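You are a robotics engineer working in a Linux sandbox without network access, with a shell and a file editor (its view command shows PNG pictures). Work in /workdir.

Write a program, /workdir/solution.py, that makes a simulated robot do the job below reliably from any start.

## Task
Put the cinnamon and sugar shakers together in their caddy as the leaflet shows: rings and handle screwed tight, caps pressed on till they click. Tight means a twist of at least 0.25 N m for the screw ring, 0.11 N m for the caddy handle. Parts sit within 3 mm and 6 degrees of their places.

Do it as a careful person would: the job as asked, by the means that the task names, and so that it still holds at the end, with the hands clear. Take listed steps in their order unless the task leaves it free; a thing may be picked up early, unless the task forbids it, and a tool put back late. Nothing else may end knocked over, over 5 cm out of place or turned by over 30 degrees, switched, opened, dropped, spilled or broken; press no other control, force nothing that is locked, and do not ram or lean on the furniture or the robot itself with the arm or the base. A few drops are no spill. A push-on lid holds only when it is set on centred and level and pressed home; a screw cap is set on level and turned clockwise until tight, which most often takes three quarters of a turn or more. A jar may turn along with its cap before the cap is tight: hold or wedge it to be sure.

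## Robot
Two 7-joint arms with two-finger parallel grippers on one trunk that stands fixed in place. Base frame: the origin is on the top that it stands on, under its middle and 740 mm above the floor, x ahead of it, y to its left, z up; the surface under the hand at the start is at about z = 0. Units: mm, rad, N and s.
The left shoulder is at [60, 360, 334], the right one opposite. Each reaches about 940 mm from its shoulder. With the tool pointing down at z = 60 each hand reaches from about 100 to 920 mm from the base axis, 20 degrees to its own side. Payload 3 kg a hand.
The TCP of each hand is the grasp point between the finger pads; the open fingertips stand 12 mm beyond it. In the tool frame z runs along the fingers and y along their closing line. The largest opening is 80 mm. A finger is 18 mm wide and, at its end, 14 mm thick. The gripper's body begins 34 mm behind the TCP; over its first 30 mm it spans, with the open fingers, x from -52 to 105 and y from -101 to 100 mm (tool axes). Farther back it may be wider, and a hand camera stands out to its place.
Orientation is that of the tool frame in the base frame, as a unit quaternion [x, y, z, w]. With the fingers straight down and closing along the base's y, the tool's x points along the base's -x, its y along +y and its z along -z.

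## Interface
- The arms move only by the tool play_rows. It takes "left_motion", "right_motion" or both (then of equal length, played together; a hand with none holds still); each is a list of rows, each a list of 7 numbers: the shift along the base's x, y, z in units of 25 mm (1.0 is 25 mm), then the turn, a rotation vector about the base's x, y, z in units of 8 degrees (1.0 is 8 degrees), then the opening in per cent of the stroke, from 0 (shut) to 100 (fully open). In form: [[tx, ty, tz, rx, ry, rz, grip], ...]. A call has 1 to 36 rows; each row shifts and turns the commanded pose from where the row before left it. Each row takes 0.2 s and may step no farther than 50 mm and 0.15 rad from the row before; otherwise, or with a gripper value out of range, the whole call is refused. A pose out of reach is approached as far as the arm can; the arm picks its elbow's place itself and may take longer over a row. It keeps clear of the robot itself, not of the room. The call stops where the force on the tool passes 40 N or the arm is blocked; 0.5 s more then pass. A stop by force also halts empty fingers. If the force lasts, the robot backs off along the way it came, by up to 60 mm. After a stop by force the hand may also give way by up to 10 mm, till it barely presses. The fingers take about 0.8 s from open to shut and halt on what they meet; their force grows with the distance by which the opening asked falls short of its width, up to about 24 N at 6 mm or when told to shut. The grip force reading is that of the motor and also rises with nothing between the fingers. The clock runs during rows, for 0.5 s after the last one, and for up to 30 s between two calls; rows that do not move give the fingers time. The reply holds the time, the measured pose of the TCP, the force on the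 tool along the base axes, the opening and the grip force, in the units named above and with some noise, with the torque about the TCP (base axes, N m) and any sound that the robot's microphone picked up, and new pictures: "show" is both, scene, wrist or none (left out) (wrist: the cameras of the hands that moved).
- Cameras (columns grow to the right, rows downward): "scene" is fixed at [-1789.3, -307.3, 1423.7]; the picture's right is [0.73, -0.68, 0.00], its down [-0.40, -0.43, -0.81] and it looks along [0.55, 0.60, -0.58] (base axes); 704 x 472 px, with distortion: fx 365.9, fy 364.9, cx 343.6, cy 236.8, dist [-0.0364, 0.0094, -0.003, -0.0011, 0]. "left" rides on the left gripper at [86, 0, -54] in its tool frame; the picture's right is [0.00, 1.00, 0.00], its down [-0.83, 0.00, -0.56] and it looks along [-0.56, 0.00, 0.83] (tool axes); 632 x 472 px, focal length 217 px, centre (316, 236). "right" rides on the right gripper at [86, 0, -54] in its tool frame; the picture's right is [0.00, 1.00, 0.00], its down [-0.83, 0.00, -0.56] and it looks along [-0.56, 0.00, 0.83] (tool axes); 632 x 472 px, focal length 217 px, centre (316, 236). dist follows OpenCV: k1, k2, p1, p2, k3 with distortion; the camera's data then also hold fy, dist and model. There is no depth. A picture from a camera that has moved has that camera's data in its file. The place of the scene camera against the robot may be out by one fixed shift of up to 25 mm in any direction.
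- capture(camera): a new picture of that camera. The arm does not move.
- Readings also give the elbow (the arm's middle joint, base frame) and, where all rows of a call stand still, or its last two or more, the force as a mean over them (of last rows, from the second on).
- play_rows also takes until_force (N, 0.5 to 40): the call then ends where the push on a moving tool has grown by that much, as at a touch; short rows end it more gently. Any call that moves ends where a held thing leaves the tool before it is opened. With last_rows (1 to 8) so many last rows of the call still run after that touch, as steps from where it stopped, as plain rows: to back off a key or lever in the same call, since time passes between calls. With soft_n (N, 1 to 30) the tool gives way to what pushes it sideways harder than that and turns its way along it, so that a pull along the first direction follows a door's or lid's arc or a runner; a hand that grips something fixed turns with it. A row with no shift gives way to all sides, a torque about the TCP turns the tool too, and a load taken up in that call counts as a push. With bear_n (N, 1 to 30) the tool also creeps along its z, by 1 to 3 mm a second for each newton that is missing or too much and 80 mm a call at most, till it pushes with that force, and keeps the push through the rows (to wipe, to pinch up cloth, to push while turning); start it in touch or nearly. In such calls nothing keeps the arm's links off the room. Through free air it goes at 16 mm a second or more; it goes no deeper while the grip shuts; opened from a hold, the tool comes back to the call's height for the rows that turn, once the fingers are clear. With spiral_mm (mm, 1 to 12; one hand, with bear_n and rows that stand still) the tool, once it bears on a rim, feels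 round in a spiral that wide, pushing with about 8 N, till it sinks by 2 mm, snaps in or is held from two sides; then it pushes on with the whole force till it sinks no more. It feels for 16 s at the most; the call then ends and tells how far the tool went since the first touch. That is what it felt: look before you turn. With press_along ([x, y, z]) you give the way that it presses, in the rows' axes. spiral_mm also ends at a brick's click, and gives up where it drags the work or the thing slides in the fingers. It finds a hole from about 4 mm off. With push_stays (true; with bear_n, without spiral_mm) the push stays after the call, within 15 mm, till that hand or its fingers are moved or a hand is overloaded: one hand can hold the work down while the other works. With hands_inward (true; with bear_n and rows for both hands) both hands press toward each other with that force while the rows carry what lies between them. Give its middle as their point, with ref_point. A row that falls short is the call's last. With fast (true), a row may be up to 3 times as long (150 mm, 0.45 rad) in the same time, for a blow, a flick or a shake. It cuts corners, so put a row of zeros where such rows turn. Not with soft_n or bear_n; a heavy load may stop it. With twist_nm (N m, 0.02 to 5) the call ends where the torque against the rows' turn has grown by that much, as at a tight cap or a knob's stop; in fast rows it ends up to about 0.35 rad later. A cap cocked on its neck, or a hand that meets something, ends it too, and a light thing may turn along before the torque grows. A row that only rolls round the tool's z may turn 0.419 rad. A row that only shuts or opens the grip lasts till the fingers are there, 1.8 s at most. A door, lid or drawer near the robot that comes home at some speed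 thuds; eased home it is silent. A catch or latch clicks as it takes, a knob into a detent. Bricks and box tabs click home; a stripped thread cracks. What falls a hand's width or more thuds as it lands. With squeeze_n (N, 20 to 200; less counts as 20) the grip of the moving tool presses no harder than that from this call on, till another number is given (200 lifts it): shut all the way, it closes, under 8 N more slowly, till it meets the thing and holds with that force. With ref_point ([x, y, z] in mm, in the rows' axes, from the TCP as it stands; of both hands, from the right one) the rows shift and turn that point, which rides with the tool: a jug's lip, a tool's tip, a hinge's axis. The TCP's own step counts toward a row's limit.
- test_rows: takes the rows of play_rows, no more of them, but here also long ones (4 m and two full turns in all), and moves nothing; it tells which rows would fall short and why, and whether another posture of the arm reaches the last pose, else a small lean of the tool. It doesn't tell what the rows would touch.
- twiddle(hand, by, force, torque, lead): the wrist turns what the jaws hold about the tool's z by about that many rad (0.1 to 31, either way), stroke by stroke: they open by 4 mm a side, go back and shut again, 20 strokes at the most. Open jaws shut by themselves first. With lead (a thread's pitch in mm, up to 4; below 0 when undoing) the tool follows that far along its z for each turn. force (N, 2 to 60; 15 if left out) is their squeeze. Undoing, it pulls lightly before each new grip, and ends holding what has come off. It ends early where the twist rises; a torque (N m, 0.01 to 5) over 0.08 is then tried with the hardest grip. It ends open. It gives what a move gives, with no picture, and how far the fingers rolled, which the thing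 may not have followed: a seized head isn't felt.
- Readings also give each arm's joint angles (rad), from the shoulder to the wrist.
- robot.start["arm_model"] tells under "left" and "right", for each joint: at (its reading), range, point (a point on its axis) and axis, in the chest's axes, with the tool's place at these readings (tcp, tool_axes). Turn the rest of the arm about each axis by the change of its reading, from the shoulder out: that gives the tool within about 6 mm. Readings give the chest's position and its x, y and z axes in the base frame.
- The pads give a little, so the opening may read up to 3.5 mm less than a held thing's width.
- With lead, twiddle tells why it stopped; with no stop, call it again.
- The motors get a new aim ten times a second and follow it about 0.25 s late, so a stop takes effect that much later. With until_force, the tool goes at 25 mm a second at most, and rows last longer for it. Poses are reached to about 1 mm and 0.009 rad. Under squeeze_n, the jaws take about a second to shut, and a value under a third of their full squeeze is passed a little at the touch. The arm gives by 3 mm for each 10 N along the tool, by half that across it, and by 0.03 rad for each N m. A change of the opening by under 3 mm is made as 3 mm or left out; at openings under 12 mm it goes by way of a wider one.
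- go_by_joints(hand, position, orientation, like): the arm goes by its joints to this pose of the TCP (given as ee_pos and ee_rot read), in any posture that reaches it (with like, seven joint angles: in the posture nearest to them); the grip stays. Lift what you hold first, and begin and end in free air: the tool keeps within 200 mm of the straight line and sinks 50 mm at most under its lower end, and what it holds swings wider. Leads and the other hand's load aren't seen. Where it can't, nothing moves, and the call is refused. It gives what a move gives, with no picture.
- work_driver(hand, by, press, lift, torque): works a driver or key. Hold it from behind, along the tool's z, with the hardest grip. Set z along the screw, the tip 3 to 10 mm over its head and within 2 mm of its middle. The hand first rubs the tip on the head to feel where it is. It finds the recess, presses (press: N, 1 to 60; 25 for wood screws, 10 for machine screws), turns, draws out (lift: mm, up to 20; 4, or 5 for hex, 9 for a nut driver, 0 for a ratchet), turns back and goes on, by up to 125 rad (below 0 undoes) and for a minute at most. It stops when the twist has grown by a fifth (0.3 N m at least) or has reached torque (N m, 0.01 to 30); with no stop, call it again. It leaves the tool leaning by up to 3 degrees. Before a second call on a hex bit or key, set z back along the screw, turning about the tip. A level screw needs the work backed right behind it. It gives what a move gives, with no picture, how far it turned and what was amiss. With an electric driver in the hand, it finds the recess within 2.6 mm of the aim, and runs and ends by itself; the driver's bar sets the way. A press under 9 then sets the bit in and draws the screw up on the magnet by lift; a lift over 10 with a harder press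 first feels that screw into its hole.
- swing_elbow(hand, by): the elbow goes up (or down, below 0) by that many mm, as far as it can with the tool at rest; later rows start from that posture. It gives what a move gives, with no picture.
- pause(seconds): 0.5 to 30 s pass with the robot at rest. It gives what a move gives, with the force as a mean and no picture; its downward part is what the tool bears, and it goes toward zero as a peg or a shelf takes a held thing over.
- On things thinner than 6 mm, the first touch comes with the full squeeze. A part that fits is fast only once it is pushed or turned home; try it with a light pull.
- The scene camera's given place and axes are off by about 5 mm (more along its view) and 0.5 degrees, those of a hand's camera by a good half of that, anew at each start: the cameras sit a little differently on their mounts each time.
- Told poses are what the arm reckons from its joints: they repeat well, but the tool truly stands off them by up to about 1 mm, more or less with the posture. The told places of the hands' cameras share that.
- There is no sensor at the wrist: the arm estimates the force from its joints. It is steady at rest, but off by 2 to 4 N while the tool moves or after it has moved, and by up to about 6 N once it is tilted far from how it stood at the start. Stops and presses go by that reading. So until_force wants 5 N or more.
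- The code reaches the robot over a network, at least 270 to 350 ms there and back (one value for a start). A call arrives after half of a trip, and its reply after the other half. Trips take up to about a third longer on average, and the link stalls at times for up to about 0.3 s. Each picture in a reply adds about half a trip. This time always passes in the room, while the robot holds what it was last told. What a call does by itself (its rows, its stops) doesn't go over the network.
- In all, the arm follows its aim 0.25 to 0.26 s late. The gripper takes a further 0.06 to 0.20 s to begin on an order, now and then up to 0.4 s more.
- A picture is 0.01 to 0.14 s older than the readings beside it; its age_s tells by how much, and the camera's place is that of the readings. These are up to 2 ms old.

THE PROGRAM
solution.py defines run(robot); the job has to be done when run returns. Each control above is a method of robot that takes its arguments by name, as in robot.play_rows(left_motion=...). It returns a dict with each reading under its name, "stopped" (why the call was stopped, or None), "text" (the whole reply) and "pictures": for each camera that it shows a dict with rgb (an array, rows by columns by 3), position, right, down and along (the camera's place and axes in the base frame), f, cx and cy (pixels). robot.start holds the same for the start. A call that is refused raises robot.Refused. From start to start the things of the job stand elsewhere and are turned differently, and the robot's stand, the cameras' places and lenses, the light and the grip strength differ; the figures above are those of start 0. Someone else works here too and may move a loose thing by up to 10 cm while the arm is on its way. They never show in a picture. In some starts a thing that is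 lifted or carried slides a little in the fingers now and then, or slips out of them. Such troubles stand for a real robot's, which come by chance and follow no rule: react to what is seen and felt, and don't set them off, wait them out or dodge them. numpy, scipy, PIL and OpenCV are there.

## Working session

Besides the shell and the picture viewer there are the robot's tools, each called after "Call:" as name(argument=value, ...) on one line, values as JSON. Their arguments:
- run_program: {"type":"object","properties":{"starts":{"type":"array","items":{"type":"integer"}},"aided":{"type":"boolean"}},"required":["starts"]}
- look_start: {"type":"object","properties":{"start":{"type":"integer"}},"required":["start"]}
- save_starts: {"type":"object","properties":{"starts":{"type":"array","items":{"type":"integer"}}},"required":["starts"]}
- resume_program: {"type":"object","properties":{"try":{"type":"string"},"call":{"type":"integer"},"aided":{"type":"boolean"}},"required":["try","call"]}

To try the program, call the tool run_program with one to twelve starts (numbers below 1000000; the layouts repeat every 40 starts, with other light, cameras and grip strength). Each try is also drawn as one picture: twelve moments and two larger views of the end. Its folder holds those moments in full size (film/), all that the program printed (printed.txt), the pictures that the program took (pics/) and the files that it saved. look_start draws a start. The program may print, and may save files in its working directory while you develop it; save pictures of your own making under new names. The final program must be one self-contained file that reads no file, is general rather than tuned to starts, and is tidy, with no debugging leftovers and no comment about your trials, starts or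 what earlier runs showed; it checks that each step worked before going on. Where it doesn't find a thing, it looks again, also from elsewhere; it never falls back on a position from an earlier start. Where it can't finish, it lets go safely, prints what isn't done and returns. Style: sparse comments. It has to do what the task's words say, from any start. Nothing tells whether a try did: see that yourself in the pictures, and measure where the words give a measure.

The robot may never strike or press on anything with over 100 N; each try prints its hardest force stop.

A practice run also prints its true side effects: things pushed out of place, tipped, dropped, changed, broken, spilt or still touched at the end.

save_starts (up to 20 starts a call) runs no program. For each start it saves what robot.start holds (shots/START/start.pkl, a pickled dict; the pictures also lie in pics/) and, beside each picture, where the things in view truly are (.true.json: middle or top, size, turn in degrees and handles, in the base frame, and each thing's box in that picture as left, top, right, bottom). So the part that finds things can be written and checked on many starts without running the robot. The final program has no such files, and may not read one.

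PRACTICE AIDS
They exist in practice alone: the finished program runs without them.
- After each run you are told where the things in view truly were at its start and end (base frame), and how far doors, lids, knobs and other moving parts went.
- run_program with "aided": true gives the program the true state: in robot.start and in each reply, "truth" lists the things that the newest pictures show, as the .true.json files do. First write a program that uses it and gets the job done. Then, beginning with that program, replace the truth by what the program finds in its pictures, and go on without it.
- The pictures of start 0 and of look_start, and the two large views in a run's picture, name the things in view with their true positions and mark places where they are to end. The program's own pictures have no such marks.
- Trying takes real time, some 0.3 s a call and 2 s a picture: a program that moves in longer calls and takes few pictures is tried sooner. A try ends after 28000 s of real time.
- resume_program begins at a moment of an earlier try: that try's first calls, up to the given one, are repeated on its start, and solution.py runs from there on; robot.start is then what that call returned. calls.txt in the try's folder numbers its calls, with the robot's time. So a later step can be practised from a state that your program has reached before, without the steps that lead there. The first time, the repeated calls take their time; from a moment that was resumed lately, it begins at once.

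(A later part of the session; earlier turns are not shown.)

```bash
cd /workdir && cat src/d_plan.py
```

```text
# ---------------------------------------------------------------- planning

YAW_STEP = rad(15)
MIDDLE = np.array([380., 0., 0.])
FINGER_POINTS = finger_points(0).size // 3
HOLD_HEIGHT, TURN_HEIGHT = 60., 96.
RIGHTING_TILTS = rad([0, -12, -22, -26, -28, 45, 48, 55])


def backed(pose, distance):
    """The pose drawn back along the fingers."""
    return moved(pose, -np.asarray(distance, float)[..., None] * axes(pose)[..., 2])


def raised(hand, pose, height):
    """Places at that height to go up to: toward easy reach, straight up, off the other arm, back along the fingers."""
    rise = max(0., height - pose[2])
    out = (pose[:3] - hand.arm.base) * [1, 1, 0]
    wrist = norm((out - 150 * axes(pose)[:, 2])[:2])
    easier = out / norm(out) * np.clip(np.clip(wrist, 360, 640) - wrist, -rise, rise)
    off = (pose[:3] - hand.arm.base * [1, -1, 1]) * [1, 1, 0]
    shifts = [easier, 0, off / norm(off) * min(rise, 150), heading(pose[3]) * rise * np.tan(np.clip(pose[4], -.8, .8))]
    return [moved(pose, rise * UP + shift) for shift in shifts]


def headroom(pose):
    """The height from which a hand at that tilt may go by its joints."""
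    return 335 + 45 * abs(pose[4])


def jaw_widths(part):
    """The opening of the jaws on the part and round it; an upturned sieve offers only its flange."""
    return (48., 65.) if part.kind is SIEVE and part.pitch > rad(150) else (part.kind.width, part.kind.opening)


@dataclass
class Load:
    """A part in the jaws: its foot and its axis in the tool's frame, and how it and the tool stood at the grip."""
    part: Thing
    foot: np.ndarray
    axis: np.ndarray
    origin: Thing
    taken: np.ndarray

    @classmethod
    def of(cls, part, pose):
        tool = axes(pose)
        return cls(part, (part.pos - pose[:3]) @ tool * [1, 0, 1], part.axis @ tool * [1, 0, 1], copy(part), pose.copy())

    def pose(self, foot, yaw, tilt):
        """The tool's pose at that yaw and tilt which puts the part's foot there."""
        pose = np.r_[foot, yaw, tilt]
        return moved(pose, -axes(pose) @ self.foot)

    def landed(self, pose):
        """The part as it comes to rest on the table, if it is let go with the tool at that pose."""
        x, y, z = axes(pose) @ self.axis
        yaw = np.arctan2(y, x) if self.origin.pitch else self.origin.yaw + pose[3] - self.taken[3]
        foot = pose[:3] + axes(pose) @ self.foot
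        return replace(self.part, pos=foot, yaw=yaw, pitch=np.arctan2(np.hypot(x, y), z)).settled()

    def points(self):
        """Points on the part's skin in the tool's frame, and as many where it would be had it slid down."""
        skin = self.origin.outline()
        return np.vstack([skin, skin - self.part.kind.sag * UP]) @ axes(self.taken) + self.foot


@dataclass
class Stance:
    hand: Hand
    pose: np.ndarray
    q: np.ndarray
    cost: float = 0.

    def guess(self, poses):
        """Joint angles near to those for other poses."""
        arm, q = self.hand.arm, np.tile(self.q, (len(poses), 1))
        swing = arm.bearing(poses) - arm.bearing(self.pose)
        q[:, 0] += arm.sense * swing
        q[:, 6] += arm.sense * (swing - poses[:, 3] + self.pose[3])
        return q

    def gap(self, points):
        """Distance of each point from this arm and its open hand."""
        local = (points - self.pose[:3]) @ axes(self.pose)
        gap = ball_gap(points, self.hand.arm.balls(self.q[None])[0], Arm.RADII)
        fingers = [[[-9, -52, -8], [9, 52, 12]], [[-9, -66, -34], [9, 66, -8]]]
        for low, high in np.concatenate([HAND_BOXES, fingers]):
            gap = np.minimum(gap, norm(np.maximum(0, np.maximum(low - local, local - high)), axis=-1))
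        return gap


class Planner:
    def __init__(self, room, hands):
        self.room, self.hands = room, hands
        self.margin, self.short, self.step, self.tilts = 6., 0., YAW_STEP, rad([0, 15, 30, 45])
        self.parked = {}
        for hand in hands:
            side = np.sign(hand.arm.base[1])
            pose = np.array([430, 772 * side, 420, rad(48) * side, 0])
            self.parked[hand] = Stance(hand, pose, hand.arm.solve(pose[None])[0][0])

    def thorough(self, step=rad(5)):
        """A planner that searches more finely and goes closer to things."""
        planner = copy(self)
        planner.margin, planner.short, planner.step = 2.5, 5., step
        planner.tilts = rad([0, 8, -12, 15, -22, 22, 30, 38, 45, 60, 75])
        return planner

    def other(self, hand):
        return self.hands[hand is self.hands[0]]

    @staticmethod
    def gap_to_arm(hand, poses, q, opening, other):
        links = other.gap(hand.arm.balls(q)) - Arm.RADII
        return np.minimum(other.gap(placed(hand_points(opening), poses)).min(1), links.min(1))

    @staticmethod
    def gap_to_table(points):
        """The fingers may all but touch the table."""
        return points[..., 2] + np.where(np.arange(points.shape[-2]) < FINGER_POINTS, 14, -2)

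    def gap_to_shoulders(self, hand, points):
        """Distance from the space round the arms' bases that the robot keeps a hand out of."""
        bases = [(*h.arm.base[:2], 0, 0, 0, 94, 122, 0) for h in self.hands]
        base = self.other(hand).arm.base
        shoulder = base + np.array([[0, 0, 170], [0, 0, 330], [5, 8, 450], [65, -58, 342]]) * [1, np.sign(base[1]), 1]
        return np.minimum(prism_gap(points, bases), ball_gap(points, shoulder, np.array([92, 110, 112, 90])))

    def clearance(self, hand, poses, q, opening, skip=(), other=None):
        points, balls = placed(hand_points(opening), poses), hand.arm.balls(q)
        lower = balls[:, Arm.LOWER]
        links = np.min([self.room.gap(lower), self.gap_to_shoulders(hand, lower), lower[..., 2]], 0)
        gaps = [self.room.gap(points, skip), self.gap_to_shoulders(hand, points), self.gap_to_table(points),
                links - Arm.RADII[Arm.LOWER], ball_gap(points, balls[:, Arm.UPPER], Arm.RADII[Arm.UPPER])]
        room = np.hstack(gaps).min(1)
        return np.minimum(room, self.gap_to_arm(hand, poses, q, opening, other)) if other else room

    def stances(self, hand, point, tilts, opening, skip=(), step=None, yaws=None, short=0., from_above=False):
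        """The ways in which the hand can stand at the point (or short of it, on the side away from its camera) and come there."""
        arm, bearing = hand.arm, hand.arm.bearing(point)
        wrist = np.arange(rad(-225), rad(135), step or self.step) if yaws is None else \
            wrap(arm.sense * (bearing - yaws) + rad(45)) - rad(45)
        poses = np.array([[*point, bearing - arm.sense * w, tilt] for tilt in tilts for w in wrist])
        poses[:, :3] += short * heading(poses[:, 3])
        points = placed(hand_points(opening)[::3], poses)
        poses = poses[np.minimum(self.room.gap(points, skip), points[..., 2] + 14).min(1) > self.margin]
        if not len(poses):
            return []
        q, ok = arm.solve(poses)
        poses, q = poses[ok], q[ok]
        if not len(q):
            return []
        away = moved(poses, 70 * UP) if from_above else backed(poses, 70.)
        q_away, ok = arm.solve(away, q, steps=14)
        room = np.minimum(self.clearance(hand, poses, q, opening, skip),
                          self.clearance(hand, away, q_away, opening, skip))
        slack = np.minimum(q - arm.low, arm.high - q)
        cost = (np.maximum(0, 18 - room) ** 2 / 30 + 8 * np.maximum(0, .5 - slack).sum(1) + 2 * np.maximum(0, 1.2 - slack[:, 6])
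                + 6 * np.maximum(0, 1.2 - q[:, 3]) + np.abs(q[:, 2]) + .5 * np.abs(q[:, 4]))
        found = [Stance(hand, *row) for row in zip(poses, q, cost)]
        return [s for s, good in zip(found, ok & (room > self.margin)) if good]

    def is_clear(self, stance, goals, opening, margin=0., skip=(), other=None, load=None):
        """Whether the arm, in a posture like the stance's, can pass the goals; the margin holds between the ends."""
        hand, poses = stance.hand, np.vstack([goals[0], spaced(goals, 22., .2)])
        q, ok = hand.arm.solve(poses, stance.guess(poses), steps=25)
        if not ok.all():
            return False
        room = self.clearance(hand, poses, q, opening, skip, other)
        if load is not None:
            room = np.minimum(room, self.room.gap(placed(load, poses), skip).min(1))
        from_ends = np.minimum(*[norm(poses[:, :3] - end[:3], axis=1) for end in (goals[0], goals[-1])])
        return (room > np.maximum(self.margin / 2, np.minimum(margin, from_ends / 9))).all()

    def ascent(self, stance, pose, skip=(), other=None):
        """A free place high over the pose, from which the arm may go by its joints."""
        for share in (1, .3) if pose[4] else (1,):
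            for top in raised(stance.hand, pose * [1, 1, 1, 1, share], headroom(pose)):
                if self.is_clear(stance, [pose, top], 72., self.margin, skip, other):
                    return top
        return None

    def hops(self, hand, pose, q):
        """Clear ways to the pose by the joints, as poses with their joint angles, the most direct first."""
        arm = hand.arm
        for shares, height in [([], 0), *product(([.5], [0, .5], [0, .5, 1]), (400, 520))]:
            start, end = np.array([[arm.bearing(hand.pose), hand.q[6]], [arm.bearing(pose), q[6]]])
            vias = [np.r_[arm.base + 390 * heading(bearing) + height * UP, bearing - arm.sense * wrist, 0]
                    for bearing, wrist in start + np.outer(shares, end - start)]
            angles = [hand.q, *(arm.solve(via[None])[0][0] for via in vias), q]
            path = np.vstack([np.linspace(*leg, 12) for leg in zip(angles, angles[1:])])
            tcp, tool, _, _ = arm.forward(path)
            gaps = np.minimum(self.room.gap(hand_points(80.)[::2] @ tool.swapaxes(1, 2) + tcp[:, None]).min(1),
                              (self.room.gap(arm.balls(path)) - Arm.RADII)[:, Arm.LOWER].min(1))
            if gaps.min() > min(35, gaps[0] - 4, gaps[-1] - 4) and (shares or abs(end - start)[0] < rad(75)):
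                yield zip([*vias, pose], angles[1:])

    def skims(self, start, goal, part, load):
        """Ways from start to goal that rise only as far as things in the way demand, the lowest first."""
        body = np.vstack([load, hand_points(part.kind.width)[::2]])
        count = int(np.clip(max(norm((goal - start)[:3]) / 25, norm((goal - start)[3:]) / .2), 4, 28))
        shares, lifts = np.linspace(0, 1, count), np.arange(0, 240, 12.)
        across = heading(np.arctan2(*(goal - start)[1::-1]) + np.pi / 2)
        ways = []
        for bulge in (0, 45, -45, 100, -100):
            way = moved(np.linspace(start, goal, count), np.outer(bulge * np.sin(np.pi * shares), across))
            way[:, 2] = min(start[2], goal[2])
            points = placed(body, way)[:, None] + lifts[:, None, None] * UP
            from_ends = np.minimum(*[norm((way - end)[:, :2], axis=1) for end in (start, goal)])
            blocked = (np.minimum(self.room.gap(points, [part]), points[..., 2]).min(2)
                       < np.clip(from_ends / 8, self.margin / 2 + 2, 15)[:, None])
            floor = way[:, 2] + np.where(blocked, lifts + 12, 0).max(1)
            floor[[0, -1]] = np.maximum(floor[[0, -1]], [start[2], goal[2]])
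            apart = norm(way[:, None, :2] - way[:, :2], axis=-1)
            way[:, 2] = (floor - 1.2 * np.maximum(0, apart - 1.2 * np.diag(apart, 1).mean())).max(1)
            drop = placed(load, way)[..., 2].min(1)
            ways.append(((drop + 15 + part.kind.sag).mean() * (np.diag(apart, 1).sum() + 1), way))
        return [way for _, way in sorted(ways, key=first_item)]

    @staticmethod
    def arcs(hand, start, goal):
        """Ways from start to goal round the arm's base, ever higher."""
        arm = hand.arm
        for height in np.arange(start[2] + 20, 380, 40):
            for first, last in zip(raised(hand, start, height), raised(hand, goal, height)):
                way = np.linspace(first, last, 9)
                reach = np.linspace(*[norm((pose[:3] - arm.base)[:2]) for pose in (first, last)], 9)
                way[:, :2] = (arm.base + reach[:, None]
                              * heading(np.linspace(arm.bearing(first), arm.bearing(last), 9)))[:, :2]
                way[1:, 2] = np.maximum(first[2], last[2] - np.maximum(0, norm((way - last)[1:, :2], axis=1) - 90))
                yield way

    def carry(self, take, start, goal, end, load):
        """The lowest free way from start to goal with the load in hand; it goes on to the end."""
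        part, points = load.part, load.points()
        for way in chain(self.skims(start, goal, part, points), self.arcs(take.hand, start, goal)):
            if self.is_clear(take, [start, *way, goal, end], part.kind.width, 12, [part], load=points):
                return [start, *way, goal]
        return None

    def route(self, take, put, part, goal):
        """The way from one stance to a place near the other, from which the camera sees both part and seat."""
        load = Load.of(part, take.pose)
        skin = np.split(load.points(), 2)[0]
        if not goal.on and self.room.gap(placed(skin, put.pose), [part]).min() < 8:
            return None
        height = part.kind.entry + 30 if goal.on else part.lift
        for rise, back in ((0, 40), (0, 0), (25, 40), (75, 40), (75, 0))[3 * (part.kind is HANDLE):]:
            above = moved(put.pose, (height + rise) * UP)
            hover = moved(above, back * bool(goal.on) * heading(put.pose[3]))
            if self.is_clear(put, [hover, above], part.kind.width, 8, [part], load=load.points()):
                return self.carry(take, moved(take.pose, part.lift * UP), hover, above, load)
        return None

    def can_right(self, part):
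        """Whether a hand can come to a fallen part and stand it up on the spot."""
        return any(self.ascent(take, backed(take.pose, 70.)) is not None
                   for _, take, _ in islice(self.transfers(part, part.righted(part.middle)), 4))

    def tower(self, thing):
        """The thing and the round parts under it."""
        return [t for t in self.room.things.values() if t.kind.stack and (t is thing or thing.rests_on(t))]

    @staticmethod
    def grip_point(part, tilt):
        """Where the jaws take the part: on its axis, with the pads clear of the table, a flange or a knob."""
        kind, tips = part.kind, 2 + 12 * np.cos(tilt) + 9 * abs(np.sin(tilt))
        height = max(kind.grip, tips + 7.5 * (kind is SIEVE)) + 4 * (kind is JAR and tilt > rad(20))
        height -= 3.5 * (kind is HANDLE) * (1 if part.lying else min(1, abs(tilt) / rad(40)))
        point = part.pos + part.axis * (min(22, kind.height) if part.pitch > rad(150) else height)
        return np.r_[point[:2], max(point[2], tips)]

    def takes(self, hand, part, tilt, way_round):
        """Stances that grip the part, across it if it is long or lies on its side."""
        point, yaws, short = self.grip_point(part, tilt), None, self.short * np.sign(tilt)
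        if part.kind is CADDY:
            yaws, short = part.yaw + rad([90, 270]), 0.
        elif part.lying:
            point, yaws, short = point + self.short * UP, part.yaw + rad([90 + 90 * way_round]), 0.
        return self.stances(hand, point, [tilt], jaw_widths(part)[1], [part, *self.tower(part)], yaws=yaws, short=short)

    def puts(self, take, part, goal, way_round, yaw):
        """Stances that set the part down as the goal shows it, once it is taken so; with a yaw, lying that way."""
        tilt = take.pose[4] + way_round * (part.pitch - goal.pitch)
        short, _, z, _, _ = Load.of(part, take.pose).pose(goal.pos * UP, 0., tilt)
        yaws = None if yaw is None else yaw + rad([90 + 90 * way_round])
        return self.stances(take.hand, np.r_[goal.pos[:2], z], [tilt], jaw_widths(part)[1],
                            [part, *(self.tower(goal.on) if goal.on else ())], short=short,
                            yaws=goal.yaw + rad([90, 270]) if part.kind is CADDY else yaws)

    def transfers(self, part, goal, yaw=None):
        """Pairs of stances that take the part and set it down at the goal, the better ones of each sort first."""
        waiting, tilts = [], self.tilts if part.pitch == goal.pitch else RIGHTING_TILTS
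        for tilt in tilts:
            for hand, way_round in product(self.hands, (1, -1) if part.pitch else (1,)):
                takes = self.takes(hand, part, tilt, way_round)
                puts = takes and self.puts(takes[0], part, goal, way_round, yaw)
                pairs = []
                for take in takes:
                    options = [(take.cost + put.cost + 9 * abs(tilt) + .5 * abs(put.q[6] - take.q[6]), take, put)
                               for put in puts if part.kind is not CADDY
                               or abs(np.sin(put.pose[3] - take.pose[3] - goal.yaw + part.yaw)) < .1]
                    pairs += sorted(options, key=first_item)[:1]
                pairs.sort(key=first_item)
                waiting += [(cost + rank, take, put) for rank, (cost, take, put) in enumerate(pairs[:6])]
            waiting.sort(key=first_item)
            while waiting and (tilt == tilts[-1] or waiting[0][0] < 9 * abs(tilt) + 3):
                yield waiting.pop(0)

    def useful_transfers(self, part, goal):
        """The best transfers after which the part stands, or lies so that it can be stood up."""
        landed, others = goal.settled(), self.without([part])
        if landed.lying:
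            for yaw in rad(np.arange(0, 360, 30)) if any(self.transfers(part, goal)) else ():
                if others.can_right(replace(goal, yaw=yaw).settled()):
                    yield from islice(self.transfers(part, goal, yaw), 4)
        elif not landed.pitch or others.can_right(landed):
            yield from islice(self.transfers(part, goal), 16)

    def escapes(self, part):
        """Shifts by which the part can slide on the table, those that end where it is easy to take first."""
        rest, skin = self.without([part]), part.pos + part.outline()
        least, options = min(1., rest.room.gap(skin).min() - 1), []
        for turn, length in product(range(0, 360, 90 if part.lying else 30), (30, 65)):
            shift = length * heading(part.yaw + rad(turn))
            if rest.room.gap(skin + np.linspace(0, shift, 6)[:, None]).min() > least:
                there = replace(part, pos=part.pos + shift)
                easy = any(rest.takes(hand, there, tilt, way_round)
                           for tilt, hand, way_round in product(rad([0, 30]), self.hands, (1, -1)))
                options.append((norm(there.middle - MIDDLE) - 2 * rest.room.gap(there.middle) - 500 * easy, shift))
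        return [shift for _, shift in sorted(options, key=first_item)]

    def nips(self, hand, part, opening):
        """Stances that only just get hold of a standing part."""
        if part.kind is CADDY:
            walls = part.pos + np.mgrid[-1:2:2, -1:2:2, 1:2].reshape(3, -1).T * [WELL_OFFSET, 32, CADDY.grip] @ part.frame.T
            return [stance for wall in walls for stance in self.stances(
                hand, wall, rad([0, 15]), opening, [part], yaws=part.yaw + rad([0, 180]))]
        return [replace(stance, cost=stance.cost + 2 * short) for short in (10, 14, 18) for tilt in rad([30, 45, 60])
                for stance in self.stances(hand, self.grip_point(part, tilt), [tilt], opening, [part], short=short)]

    def pushes(self, hand, part, shift):
        """Stances with the shut fingertips behind a fallen part."""
        ahead, skin = shift / norm(shift), part.pos + part.outline()
        back = (part.middle + ahead * ((skin - part.middle) @ ahead).min()) * [1, 1, 0]
        for share, off in product((.1, .45, .7), (14, 22)):
            point = back - off * ahead + (12 + share * skin[:, 2].max()) * UP
            yield from self.stances(hand, point, rad([0, 20, -20, 40, 55]), 0., step=rad(20))

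    def drags(self, part):
        """Ways to slide a part out of a tight corner: a stance, the pose to go on to, and the opening to come with."""
        opening = 0. if part.lying else 30. if part.kind is CADDY else jaw_widths(part)[1]
        nips = [stance for hand in self.hands for stance in self.nips(hand, part, opening)] if opening else []
        for shift in self.escapes(part)[:8]:
            stances = nips if opening else [stance for hand in self.hands for stance in self.pushes(hand, part, shift)]
            for stance in sorted(stances, key=lambda s: s.cost + s.pose[2] / 10)[::3][:6]:
                end = moved(stance.pose, shift * (1 + 8 * part.lying / norm(shift)) + UP)
                if self.is_clear(stance, [stance.pose, end, backed(end, 70.)], opening, skip=[part]):
                    yield stance, end, opening

    @staticmethod
    def windows(stances, count, step=YAW_STEP):
        """Runs of so many neighbouring stances, each listed clockwise."""
        stances = sorted(stances, key=lambda s: -s.pose[3])
        runs = [stances[i:i + count] for i in range(len(stances) - count + 1)]
        return [run for run in runs if run[0].pose[3] - run[-1].pose[3] < (count - .5) * step]

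    def sweeps(self, ring, tower):
        """Runs of upright stances for turning the ring, the wide and easy ones first."""
        runs = []
        for hand in self.hands:
            stances = self.stances(hand, np.r_[ring.pos[:2], RING.seat + 12], [0], RING.opening, tower)
            runs += [run for count in (5, 7, 9, 11, 13) for run in self.windows(stances, count)]
        runs.sort(key=lambda run: max(s.cost for s in run) + 30 / len(run))
        while runs:
            if self.ascent(runs[0][0], backed(runs[0][0].pose, 70.)) is not None:
                yield runs[0]
            runs = [run for run in runs if run[0] is not runs[0][0]]

    def duets(self, jar, skip):
        """A stance that holds the jar from the side with a run of stances that turn its ring, best first."""
        found, foot, step = [], jar.pos * [1, 1, 0], YAW_STEP / 2
        for holder in self.hands:
            turner = self.other(holder)
            holds = self.stances(holder, foot + UP * HOLD_HEIGHT, rad([83, 76, 68]), 72., skip, step,
                                 short=6., from_above=True)
            turns = holds and self.stances(turner, foot + UP * TURN_HEIGHT, rad([-45, -35, -27, 45, 60]), 68.,
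                                           skip, step)
            for hold in sorted(holds, key=lambda s: s.cost)[:30]:
                facing = [s for s in turns if np.sign(s.pose[4]) * np.cos(s.pose[3] - hold.pose[3]) < -.7]
                if len(facing) < 3:
                    continue
                gaps = self.gap_to_arm(turner, np.array([s.pose for s in facing]), np.array([s.q for s in facing]),
                                       68., hold)
                free = [Stance(turner, s.pose, s.q, s.cost + max(0, 13 - gap) ** 2 / 12)
                        for s, gap in zip(facing, gaps) if gap > 5]
                runs = [run for tilt in {s.pose[4] for s in free}
                        for run in self.windows([s for s in free if s.pose[4] == tilt], 3, step)]
                if runs:
                    run = min(runs, key=lambda run: max(s.cost for s in run))
                    found.append((hold.cost + max(s.cost for s in run), hold, run))
        for cost, hold, run in sorted(found, key=first_item):
            if (self.ascent(hold, moved(hold.pose, 70 * UP)) is not None
                    and self.ascent(run[0], backed(run[0].pose, 70.), skip, hold) is not None):
                yield cost, hold, run

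    def imagine(self, things):
        planner = copy(self)
        planner.room = copy(self.room)
        planner.room.things = {t.name: t for t in things}
        return planner

    def without(self, things):
        return self.imagine(t for t in self.room.things.values() if t not in things)

    def loose(self):
        return [t for t in self.room.things.values() if t.kind.stack and t.kind is not HANDLE and t.on is None]

    def in_way(self, points, but=None):
        return [t for t in self.loose() if t is not but and prism_gap(points, t.prisms()).min() < self.margin + 3]

    def station_cost(self, caddy):
        """How hard both rings would be to tighten with the caddy standing so."""
        things = [caddy] + [t for t in self.room.things.values() if t.kind in (HANDLE, HOLDER)]
        towers = []
        for side in (-1, 1):
            well = caddy.pos + side * WELL_OFFSET * heading(caddy.yaw)
            towers.append([Thing(f"{side} {n}", kind, well + UP * foot)
                           for n, (kind, foot) in enumerate(((JAR, JAR.seat), (SIEVE, SIEVE.seat), (RING, RING_HOME)))])
        planner, worst = self.imagine(things + towers[0] + towers[1]), 0.
        for tower in towers:
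            duets = list(islice(planner.duets(tower[0], tower), 2))
            if len(duets) < 2 or not any(planner.sweeps(tower[2], tower)):
                return np.inf
            worst = max(worst, duets[1][0])
        return worst

    def stations(self, caddy):
        """Places for the caddy that leave both hands room, with the parts that lie in the way."""
        loose = self.loose()
        firm = self.without([caddy, *loose])
        handle = self.room.things["handle"].pos
        trials, ranks = [], []
        for x, y, yaw in np.mgrid[260:430:20, -340:350:20, 0:180:20].reshape(3, -1).T:
            trial = Thing("caddy", CADDY, np.array([x, y, 0.]), rad(yaw))
            rim = trial.pos + trial.outline()
            if firm.room.gap(rim).min() < 25:
                continue
            gaps = prism_gap(np.array([t.pos for t in loose]), trial.prisms())
            in_way = [t for t, gap in zip(loose, gaps) if gap < (58 if t.kind is JAR else 44)]
            trials.append((trial, in_way))
            ranks.append(5 * len(in_way) + max(0, 340 - x) / 20 + abs(y) / 90 + 2 * abs(np.cos(trial.yaw))
                         + max(0, 260 - norm(trial.pos - handle)) / 20
                         + max(0, 90 - prism_gap(rim, self.room.leaflets).min()) / 25)
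        ranks, found = np.array(ranks), []
        places = np.array([[*t.pos[:2], 60 * np.cos(2 * t.yaw), 60 * np.sin(2 * t.yaw)] for t, _ in trials])
        for count in range(70):
            best = ranks.argmin()
            trial, in_way = trials[best]
            cost = self.station_cost(trial) + 3 * len(in_way) + max(0, abs(trial.pos[1]) - 120) / 25
            ranks += np.maximum(0, 1 - norm(places - places[best], axis=1) / 70) * (3 if cost > 30 else 1)
            ranks[best] = np.inf
            if np.isfinite(cost):
                found.append((cost, trial, in_way))
            if found and min(f[0] for f in found) < 7 + count / 5:
                break
        return [f[1:] for f in sorted(found, key=first_item)]

    def free_spots(self, part, avoid):
        """Places on the table where the part can be set aside, away from the points to avoid."""
        feet = np.mgrid[150:520:15., -450:560:15., 0:1].reshape(3, -1).T
        radius = norm((part.pos + part.outline() - part.middle)[:, :2], axis=1).max()
        gap = self.room.gap(feet + UP, [part])
        if len(avoid):
            gap = np.minimum(gap, ball_gap(feet, avoid * [1, 1, 0], 10.))
        easy = np.abs([norm(feet - hand.arm.base, axis=1) - 520 for hand in self.hands])
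        rank = (np.maximum(0, 75 - gap + radius) + np.maximum(0, easy - 170).sum(0) / 8
                + np.maximum(0, 150 - self.room.gap(feet + 140 * UP, [part])) / 6 + norm(feet - part.pos, axis=1) / 30)
        rank[gap < radius + 14] = np.inf
        spots = []
        while len(spots) < 8 and np.isfinite(rank.min()):
            spots.append(feet[rank.argmin()])
            rank[norm(feet - spots[-1], axis=1) < 50] = np.inf
        return spots
```

```bash
cd /workdir && cat src/e_look.py && cat dev/logs.py dev/mc.py
```

```text
# ---------------------------------------------------------------- looking about

PARTS = {JAR: ("cinnamon shaker", "sugar shaker"), SIEVE: ("gold sieve", "silver sieve"),
         RING: ("first ring", "second ring"), CAP: ("brown cap", "white cap")}
NAMES = {CADDY: ("caddy",), HOLDER: ("holder",), **PARTS}
SCANS = (((110, 340, 570), (-350, -120)), ((230, 460, 720), (-560, -240, 0)))
CAMERA = np.array([86., 0., -54.])


class Looker:
    """Keeps the picture of the room up to date."""

    def __init__(self, robot):
        self.robot, self.readings = robot, dict(robot.start)
        self.hands = [Hand(robot, side, self.readings) for side in ("left", "right")]
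        self.room = Room()
        self.things = self.room.things
        self.planner = Planner(self.room, self.hands)
        self.lost, self.unsure = [], set()

    def withdraw(self, hand, other=None):
        """Raise the empty hand to where it may go by its joints."""
        if hand.pose[2] < headroom(hand.pose) - 10:
            top = self.planner.ascent(Stance(hand, hand.pose, hand.q), hand.pose, other=other)
            hand.move(raised(hand, hand.pose, 400)[0] if top is None else top)

    def jump(self, hand, pose, q):
        """Go by the joints from one high place to another, if need be from higher still; False if there is no way."""
        for height in (0, 520):
            if hand.pose[2] < height - 10:
                hand.move(raised(hand, hand.pose, height)[0])
            if any(all(hand.by_joints(*leg) for leg in way) for way in self.planner.hops(hand, pose, q)):
                return True
        return False

    def park(self, hand):
        rest = self.planner.parked[hand]
        if norm(hand.pose[:3] - rest.pose[:3]) > 20:
            self.withdraw(hand)
            self.jump(hand, rest.pose, rest.q)

    def take_stance(self, stance, pose, opening, skip=(), other=None):
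        """Bring the empty hand to the pose, from which it can go on to the stance."""
        hand = stance.hand
        top = self.planner.ascent(stance, pose, skip, other)
        if top is None:
            top = self.planner.thorough().ascent(stance, pose, skip, other)
        if top is None:
            return False
        if other is None:
            self.park(self.planner.other(hand))
        self.withdraw(hand)
        q, _ = hand.arm.solve(top[None], stance.guess(top[None]))
        hand.grip = opening
        if not (self.jump(hand, top, q[0]) and hand.can_follow(pose, stance.pose)):
            return False
        hand.travel(pose)
        return True

    def scan(self, lines):
        """Views of the table from high above, along lines at these y for the left and the right hand."""
        views = []
        for hand, ys in zip(self.hands, lines):
            poses = []
            for count, y in enumerate(ys):
                for x, z, tilt in ((390, 380, 24), (230, 350, 34))[::-1 if count % 2 else 1]:
                    pose = np.array([x, y, z, 0, rad(tilt)])
                    poses.append(moved(pose, -axes(pose) @ CAMERA))
            self.park(self.planner.other(hand))
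            self.withdraw(hand)
            top = moved(poses[0], 50 * UP)
            if self.jump(hand, top, hand.arm.solve(top[None])[0][0]):
                for pose in poses:
                    hand.move(pose, step=48)
                    views.append(hand.look())
        return views

    def pirouette(self, hand, middle):
        """Views all round from one place, which show how the camera sits on its mount."""
        side = np.sign(hand.arm.base[1])
        for x, z in ((320, 200), (280, 200), (360, 200), (280, 290)):
            point = np.array([x, side * min(side * middle + 60, 60), z])
            poses = np.array([[*point, hand.arm.bearing(point) + side * turn, 0] for turn in (1.5, 0, -1.5, -3)])
            stance = Stance(hand, poses[0], hand.arm.solve(poses[:1])[0][0])
            if self.planner.is_clear(stance, poses, 80., 10) and self.take_stance(stance, poses[0], 80.):
                return [hand.look() for pose in poses if not hand.move(pose, turn=.145)]
        return []

    def overlook(self, point, yaws=None):
        """A view from above the point, if a hand can get there."""
        for height in (205, 280):
            stances = [stance for hand in self.hands for stance in self.planner.stances(
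                hand, np.r_[point[:2], height], [0], 80., step=rad(30), yaws=yaws)]
            for stance in sorted(stances, key=lambda s: s.cost + abs(s.q[6]))[:3]:
                if self.take_stance(stance, stance.pose, 80.):
                    return [stance.hand.look()]
        return []

    def survey(self):
        """Find and name all the things, and chart what else stands on the table."""
        for hand in self.hands:
            hand.travel(np.r_[hand.pose[:2], max(380, hand.pose[2]), hand.pose[3:]])
        kinds = [kind for kind, names in NAMES.items() for _ in names]
        views = self.scan(SCANS[0])
        found = identify(views, kinds)
        if not found:
            raise Trouble("the parts are not to be seen")
        self.room.wall = find_wall(views) - 15
        log("wall", self.room.wall)
        for foot, yaw in find_leaflets(bare_table(views, with_handle(found))):
            self.room.add_leaflet(foot, yaw)
        for hand in self.hands[::-1]:
            views += self.pirouette(hand, np.mean([thing.pos[1] for thing in found]))
        calibrate(views, self.hands, with_handle(found))
        found = identify(views, kinds)
        calibrate(views, self.hands, with_handle(found))
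        tints = {thing: warmth(views, thing, found) for thing in found}
        for lines in SCANS[::-1]:
            missing = list((Counter(kinds) - Counter(thing.kind for thing in tints)).elements())
            if missing:
                more = self.scan(lines)
                tints.update({thing: warmth(more, thing, tints) for thing in identify(more, missing, tints)})
                views += more
        for kind, names in NAMES.items():
            alike = sorted((thing for thing in tints if thing.kind is kind), key=tints.get, reverse=True)
            if len(alike) < len(names):
                raise Trouble(f"the {' or the '.join(names)} is not to be seen")
            for thing, name in zip(alike, names):
                thing.name = name
        self.things.update({thing.name: thing for thing in with_handle(tints)})
        self.room.mark_clutter(bare_table(views, self.things.values()))
        self.read_labels(views)

    def read_labels(self, views):
        """Turn the caddy's x toward the sugar's well."""
        caddy = self.things["caddy"]
        evidence = label_side(views, caddy, self.things.values())
        for yaw in caddy.yaw + rad([90, -90, 55, -55, 125, -125]):
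            if abs(evidence) < .7:
                evidence += label_side(self.overlook(caddy.pos - 120 * heading(yaw), yaw + rad([0, -25, 25])),
                                       caddy, self.things.values())
        log("labels", evidence)
        if abs(evidence) < .2:
            raise Trouble("the caddy's labels are not to be seen")
        caddy.yaw += np.pi * (evidence < 0)

    def group(self, thing):
        """The thing and all that rests on it."""
        return [thing] + [other for other in self.things.values() if other.rests_on(thing)]

    def pin(self, view, thing):
        """Put the thing's place right by the view; False if it is not there."""
        for part in self.group(thing)[1:] if thing.kind is CADDY else ():
            place = round((part.pos - thing.pos) @ heading(thing.yaw) / WELL_OFFSET)
            part.pos = thing.pos + place * WELL_OFFSET * heading(thing.yaw) + part.pos * UP
        if not pinpoint(view, self.group(thing), self.things.values(), 15. if thing.kind.block else 9.):
            return False
        for part in self.planner.tower(thing):
            part.pos = np.r_[thing.pos[:2], part.pos[2]]
        return True

    def follow(self, view, thing, around=None, fallen=False):
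        """Search the view for a thing that has gone elsewhere on the table."""
        group = self.group(thing)
        if thing.kind is CADDY and len(group) > 1:
            return pinpoint(view, group, self.things.values(), 110.)
        around = thing.middle if around is None else around
        match = seek(view, thing, self.room, around, thing.kind.rests if fallen else ())
        if match and thing.kind.block:
            mover(group)([*(match.pos - thing.pos)[:2], wrap(2 * (match.yaw - thing.yaw)) / 2])
        elif match:
            thing.pos, thing.yaw, thing.pitch = match.pos, match.yaw, match.pitch
        return match is not None

    def regain(self, view, thing, around=None):
        """Search the view for a thing that has gone elsewhere together with what it rests on."""
        return self.follow(view, thing.base, around) and self.pin(view, thing)

    def review(self, view, but):
        """Follow the other things that the view shows to have been moved."""
        for thing in self.things.values():
            if thing.on is None and thing is not but and norm(thing.pos - view.position) < 400:
                score, count = likeness(view, thing, self.things.values())
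                if count > 55 and score < .3:
                    log("doubt", thing.name, round(score, 2), count)
                    self.follow(view, thing)

    def spot(self, hand, thing):
        """Look at the thing and put its place right; False if it is not where it was."""
        view = hand.look()
        if thing in self.unsure:
            self.unsure.remove(thing)
            self.follow(view, thing, fallen=True)
        there = self.pin(view, thing)
        if not (there or (self.regain(view, thing) if thing.on else self.follow(view, thing, fallen=True))):
            self.lost.append(thing)
        self.review(view, thing.base)
        return there

    def inspect(self, hand, under):
        """Look at the part in hand and at its seat; False if the view shows that the seat is not there."""
        view = hand.look()
        measure_load(view, hand)
        hidden = sum(len(view.trace(thing, self.things.values())[0]) for thing in self.group(under)) < 30
        return hidden or self.pin(view, under) or self.regain(view, under)

    def search_views(self, point):
        """Views from above the point, from round about, then of the whole table, each with the point it shows best."""
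        for shift in (0, *circle(130, 0, 4)):
            yield from ((view, point + shift) for view in self.overlook(point + shift))
        for lines in SCANS:
            yield from ((view, view.position * [1, 1, 0]) for view in self.scan(lines))

    def find_lost(self):
        """Look for what has gone missing: in its seat, if it has one, and on the table."""
        while self.lost:
            thing = self.lost.pop()
            under = thing.on
            for view, around in self.search_views(thing.middle):
                if under and (self.pin(view, thing) or self.regain(view, thing, around)):
                    break
                thing.on = None
                if len(self.group(thing)) == 1 or not under:
                    if self.follow(view, thing, around, fallen=True):
                        self.unsure.add(thing)
                        break
                thing.on = under
            else:
                raise Trouble(f"the {thing.name} is not to be found")


import pickle, time, traceback
PICS=[]; _f=open('log.txt','w'); _calls=[0]; _J=[]
np.set_printoptions(precision=2,suppress=True,linewidth=200)
def log(*a):
    _f.write(f"[{_calls[0]}] "+' '.join(map(str,a))+'\n'); _f.flush()
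_print=print
def print(*a): log('PRINT',*a); _print(*a)
class _Spy:
    def __init__(s,r): s.r=r; s.start=r.start; s.Refused=r.Refused
    def __getattr__(s,n):
        def f(**k):
            _calls[0]+=1
            try: r=getattr(s.r,n)(**k)
            except s.r.Refused as e: _calls[0]-=1; log('REFUSED',n,e); raise
            ex=[l for l in r['text'].splitlines() if l.startswith('heard')]
            if n=='go_by_joints' and 0: log('JOINTS',k['hand'],np.round(k['position']))
            if n=='test_rows' and 'fall short' in r['text']: log('TEST',r['text'][:300])
            if n!='test_rows' and (r.get('stopped') or ex):
                h='left' if 'left_motion' in k or k.get('hand')=='left' else 'right'
                log('  ',n,h,r.get(h+'_ee_pos'),r.get(h+'_wrist_force'),(r.get('stopped') or '')[:110],ex)
            if k.get('spiral_mm'): log('SPIRAL',[l for l in r['text'].splitlines() if not l.startswith(("left_","right_","chest","head","time"))])
            if n=='capture':
                h=k['camera']; hd=next(x for x in _J[0].hands if x.side==h)
                fr=[f.name for f in traceback.extract_stack()]; nm=next(('survey' if n in('scan','pirouette') and 'survey' in fr else n for n in fr[::-1] if n in('scan','pirouette','overlook','spot','inspect')),'')
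                pc=r['pictures'][h]
                PICS.append(dict(name=nm,call=_calls[0],hand=h,pic=dict(pc,rgb=None,jpg=cv2.imencode('.jpg',pc['rgb'],[1,97,cv2.IMWRITE_JPEG_SAMPLING_FACTOR,cv2.IMWRITE_JPEG_SAMPLING_FACTOR_444])[1]),pose=(hd.tcp,hd.tool),opening=hd.opening,q=hd.q,truth=r.get('truth'),
                    load=hd.load and (hd.load.part.name,hd.load.foot.copy(),hd.load.axis.copy()),things={t.name:(t.pos.copy(),t.yaw,t.on and t.on.name,t.pitch) for t in _J[0].things.values()}))
            return r
        return f
def _trace(cls,name):
    g=getattr(cls,name)
    def f(self,*a,**k):
        d=lambda x: x.name if isinstance(x,Thing) else f'{x.hand.side}:{x.pose[:3].round()} y{np.degrees(x.pose[3]):.0f} t{np.degrees(x.pose[4]):.0f}' if isinstance(x,Stance) else str(x) if isinstance(x,np.ndarray) and x.size==3 else ''
        log(name.upper(),*[d(x) for x in a],*[d(x) for x in k.values()]); return g(self,*a,**k)
    setattr(cls,name,f)
for _n in('drag_out','put_back','overlook','follow','bring','clear_for','slip_over_stud','grasp','deliver','run_down','tighten','press','screw_handle','take_stance','recover'): _trace(Job,_n)
_K={'shaker caddy':CADDY,'handle holder':HOLDER,'caddy handle':HANDLE}
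_seen=set()
def _compare(job,truth,force=None):
    for t in truth or []:
        k=_K.get(t['name']) or {'shaker':JAR,'sieve':SIEVE,'ring':RING,'cap':CAP}.get(t['name'].split()[-1])
        if not k: continue
        f=np.array([*t['centre'][:2],t['foot_top_z'][0]],float)
        c=[x for x in job.things.values() if x.kind is k and (k in(RING,CADDY,HOLDER,HANDLE) or x.name==t['name'])]
        if not c: continue
        x=min(c,key=lambda x:norm(x.pos-f)); e=x.pos-f; dy=np.degrees(wrap(x.yaw-rad(t['yaw']))) if k is CADDY else 0
        bad=norm(e[:2])>3.5 or abs(e[2])>2.5 or t['tilt']>3 or abs(dy)>3
        key=(x.name,tuple(f),tuple(x.pos.round()))
        if x is force or (bad and key not in _seen): _seen.add(key); log('OFF' if bad else 'true',x.name,f,'err',e.round(1),'tilt',t['tilt'],'dyaw',round(dy))
def _after(name):
    g=getattr(Looker,name)
    def f(self,*a):
        r=g(self,*a)
        if name=='survey':
            for p in PICS: _compare(self,p['truth'])
            log('mounts',[h.mount*[1,1,1,57,57,57] for h in self.hands],'leaflets',np.array(self.room.leaflets)[:,:3].round(2).tolist())
        else:
            PICS[-1]['name']+=' '+(a[0].load.part.name if name=='inspect' else a[1].name); _compare(self,PICS[-1]['truth'],a[0].load.part if name=='inspect' else a[1])
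        return r
    setattr(Looker,name,f)
for _n in('survey','spot','inspect'): _after(_n)
_init=Job.__init__
def _i(self,r): _J.append(self); _init(self,r)
Job.__init__=_i
_run=run
def run(robot):
    t=time.process_time()
    try: _run(_Spy(robot))
    except Exception: log(traceback.format_exc()); _print(traceback.format_exc()[-700:])
    finally:
        J=_J[0]; pickle.dump(dict(wall=J.room.wall,leaflets=J.room.leaflets,sheets=J.room.sheets,clutter=np.float32(J.room.clutter),mounts=[h.mount for h in J.hands]),open('room.pkl','wb'))
        pickle.dump(PICS,open('log.pkl','wb')); log('cpu',time.process_time()-t,'MB',__import__('resource').getrusage(0).ru_maxrss//1024)
from t16 import *
import glob
from itertools import product,islice
def states(pat='03[35]_*',what='shaker'):
    for d in sorted(glob.glob('/workdir/runs/'+pat)):
        n=os.path.basename(d)
        if not os.path.exists(d+'/room.pkl') or n=='033_start16': continue
        P=pickle.load(open(d+'/log.pkl','rb')); seen=set()
        for i,p in enumerate(P):
            if p['name'].startswith('spot') and what in p['name'] and 'caddy' not in p['name'] and p['name'] not in seen:
                seen.add(p['name']); yield n,p['name'][5:],p['things']
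def signed(c): return c if c.min()<0 else c-2*cv2.distanceTransform(np.uint8(c==0),cv2.DIST_L2,5)
def build(n,things):
    rm=pickle.load(open(f'/workdir/runs/{n}/room.pkl','rb')); room=M.Room(); room.wall=rm.get('wall') or wall_of(int(n.split('start')[1])%40); room.leaflets,room.sheets,room.clutter=rm['leaflets'],rm['sheets'],signed(rm['clutter'])
    K={n:k for k,ns in M.NAMES.items() for n in ns}; K['handle']=M.HANDLE
    for k,v in things.items(): room.things[k]=M.Thing(k,K[k],v[0].copy(),v[1],v[3])
    for k,v in things.items(): room.things[k].on=room.things.get(v[2])
    st=pickle.load(open(f'/workdir/shots/{int(n.split("start")[1])%40}/start.pkl','rb')); H=[M.Hand(None,x,st) for x in('left','right')]
    return room,M.Planner(room,H)
def scatter(room,t,rng,pitch,sigma=45):
    a,b=t.pos.copy(),room.things['caddy'].pos; t.on=None
    def put(p):
        x=t.laid(p,pitch); t.pos,t.pitch=x.pos,x.pitch; return room.gap(t.pos+t.outline(),[t]).min()>1
    while True:
        p=a+(b-a)*rng.uniform(0,.8)+np.r_[rng.normal(0,sigma,2),0]; t.yaw=rng.uniform(0,6.28)
        if put(p): break
    if t.kind is M.JAR and rng.random()<.6:
        d=M.heading(t.yaw+np.pi/2)*3
        for _ in range(rng.integers(10,50)):
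            if not put(p+d): break
            p=p+d
        put(p)
def plan(P,part,choices):
    for k,goals in enumerate(choices):
      for pl in (P,P.thorough()):
        for goal in goals if part.pitch else goals[:6 if pl is P else 2]:
            for _,take,put in pl.useful_transfers(part,goal):
                way=pl.route(take,put,part,goal)
                if way and P.thorough().ascent(take,M.backed(take.pose,70.)) is not None: return k,pl is not P,take,put,goal
if __name__=='__main__':
    from collections import Counter
    rng=np.random.default_rng(int(sys.argv[1])); C=Counter(); J=M.Job.__new__(M.Job); bad=[]
    for n,name,things in states():
        for _ in range(2):
            room,P=build(n,things); t=room.things[name]; scatter(room,t,rng,np.pi/2); J.planner=P
            t0=time.time(); r=plan(P,t,J.goals(t,None,())); C[r and r[:2]]+=1
            if not r or r[0]: print(n,name[:5],t.middle.round(),round(np.degrees(t.yaw)),r and r[:2],round(time.time()-t0),flush=True); bad.append((n,name,things,t.pos,t.yaw,bool(r)))
    print(C); pickle.dump(bad,open(f'bad{sys.argv[1]}.pkl','wb'))
```

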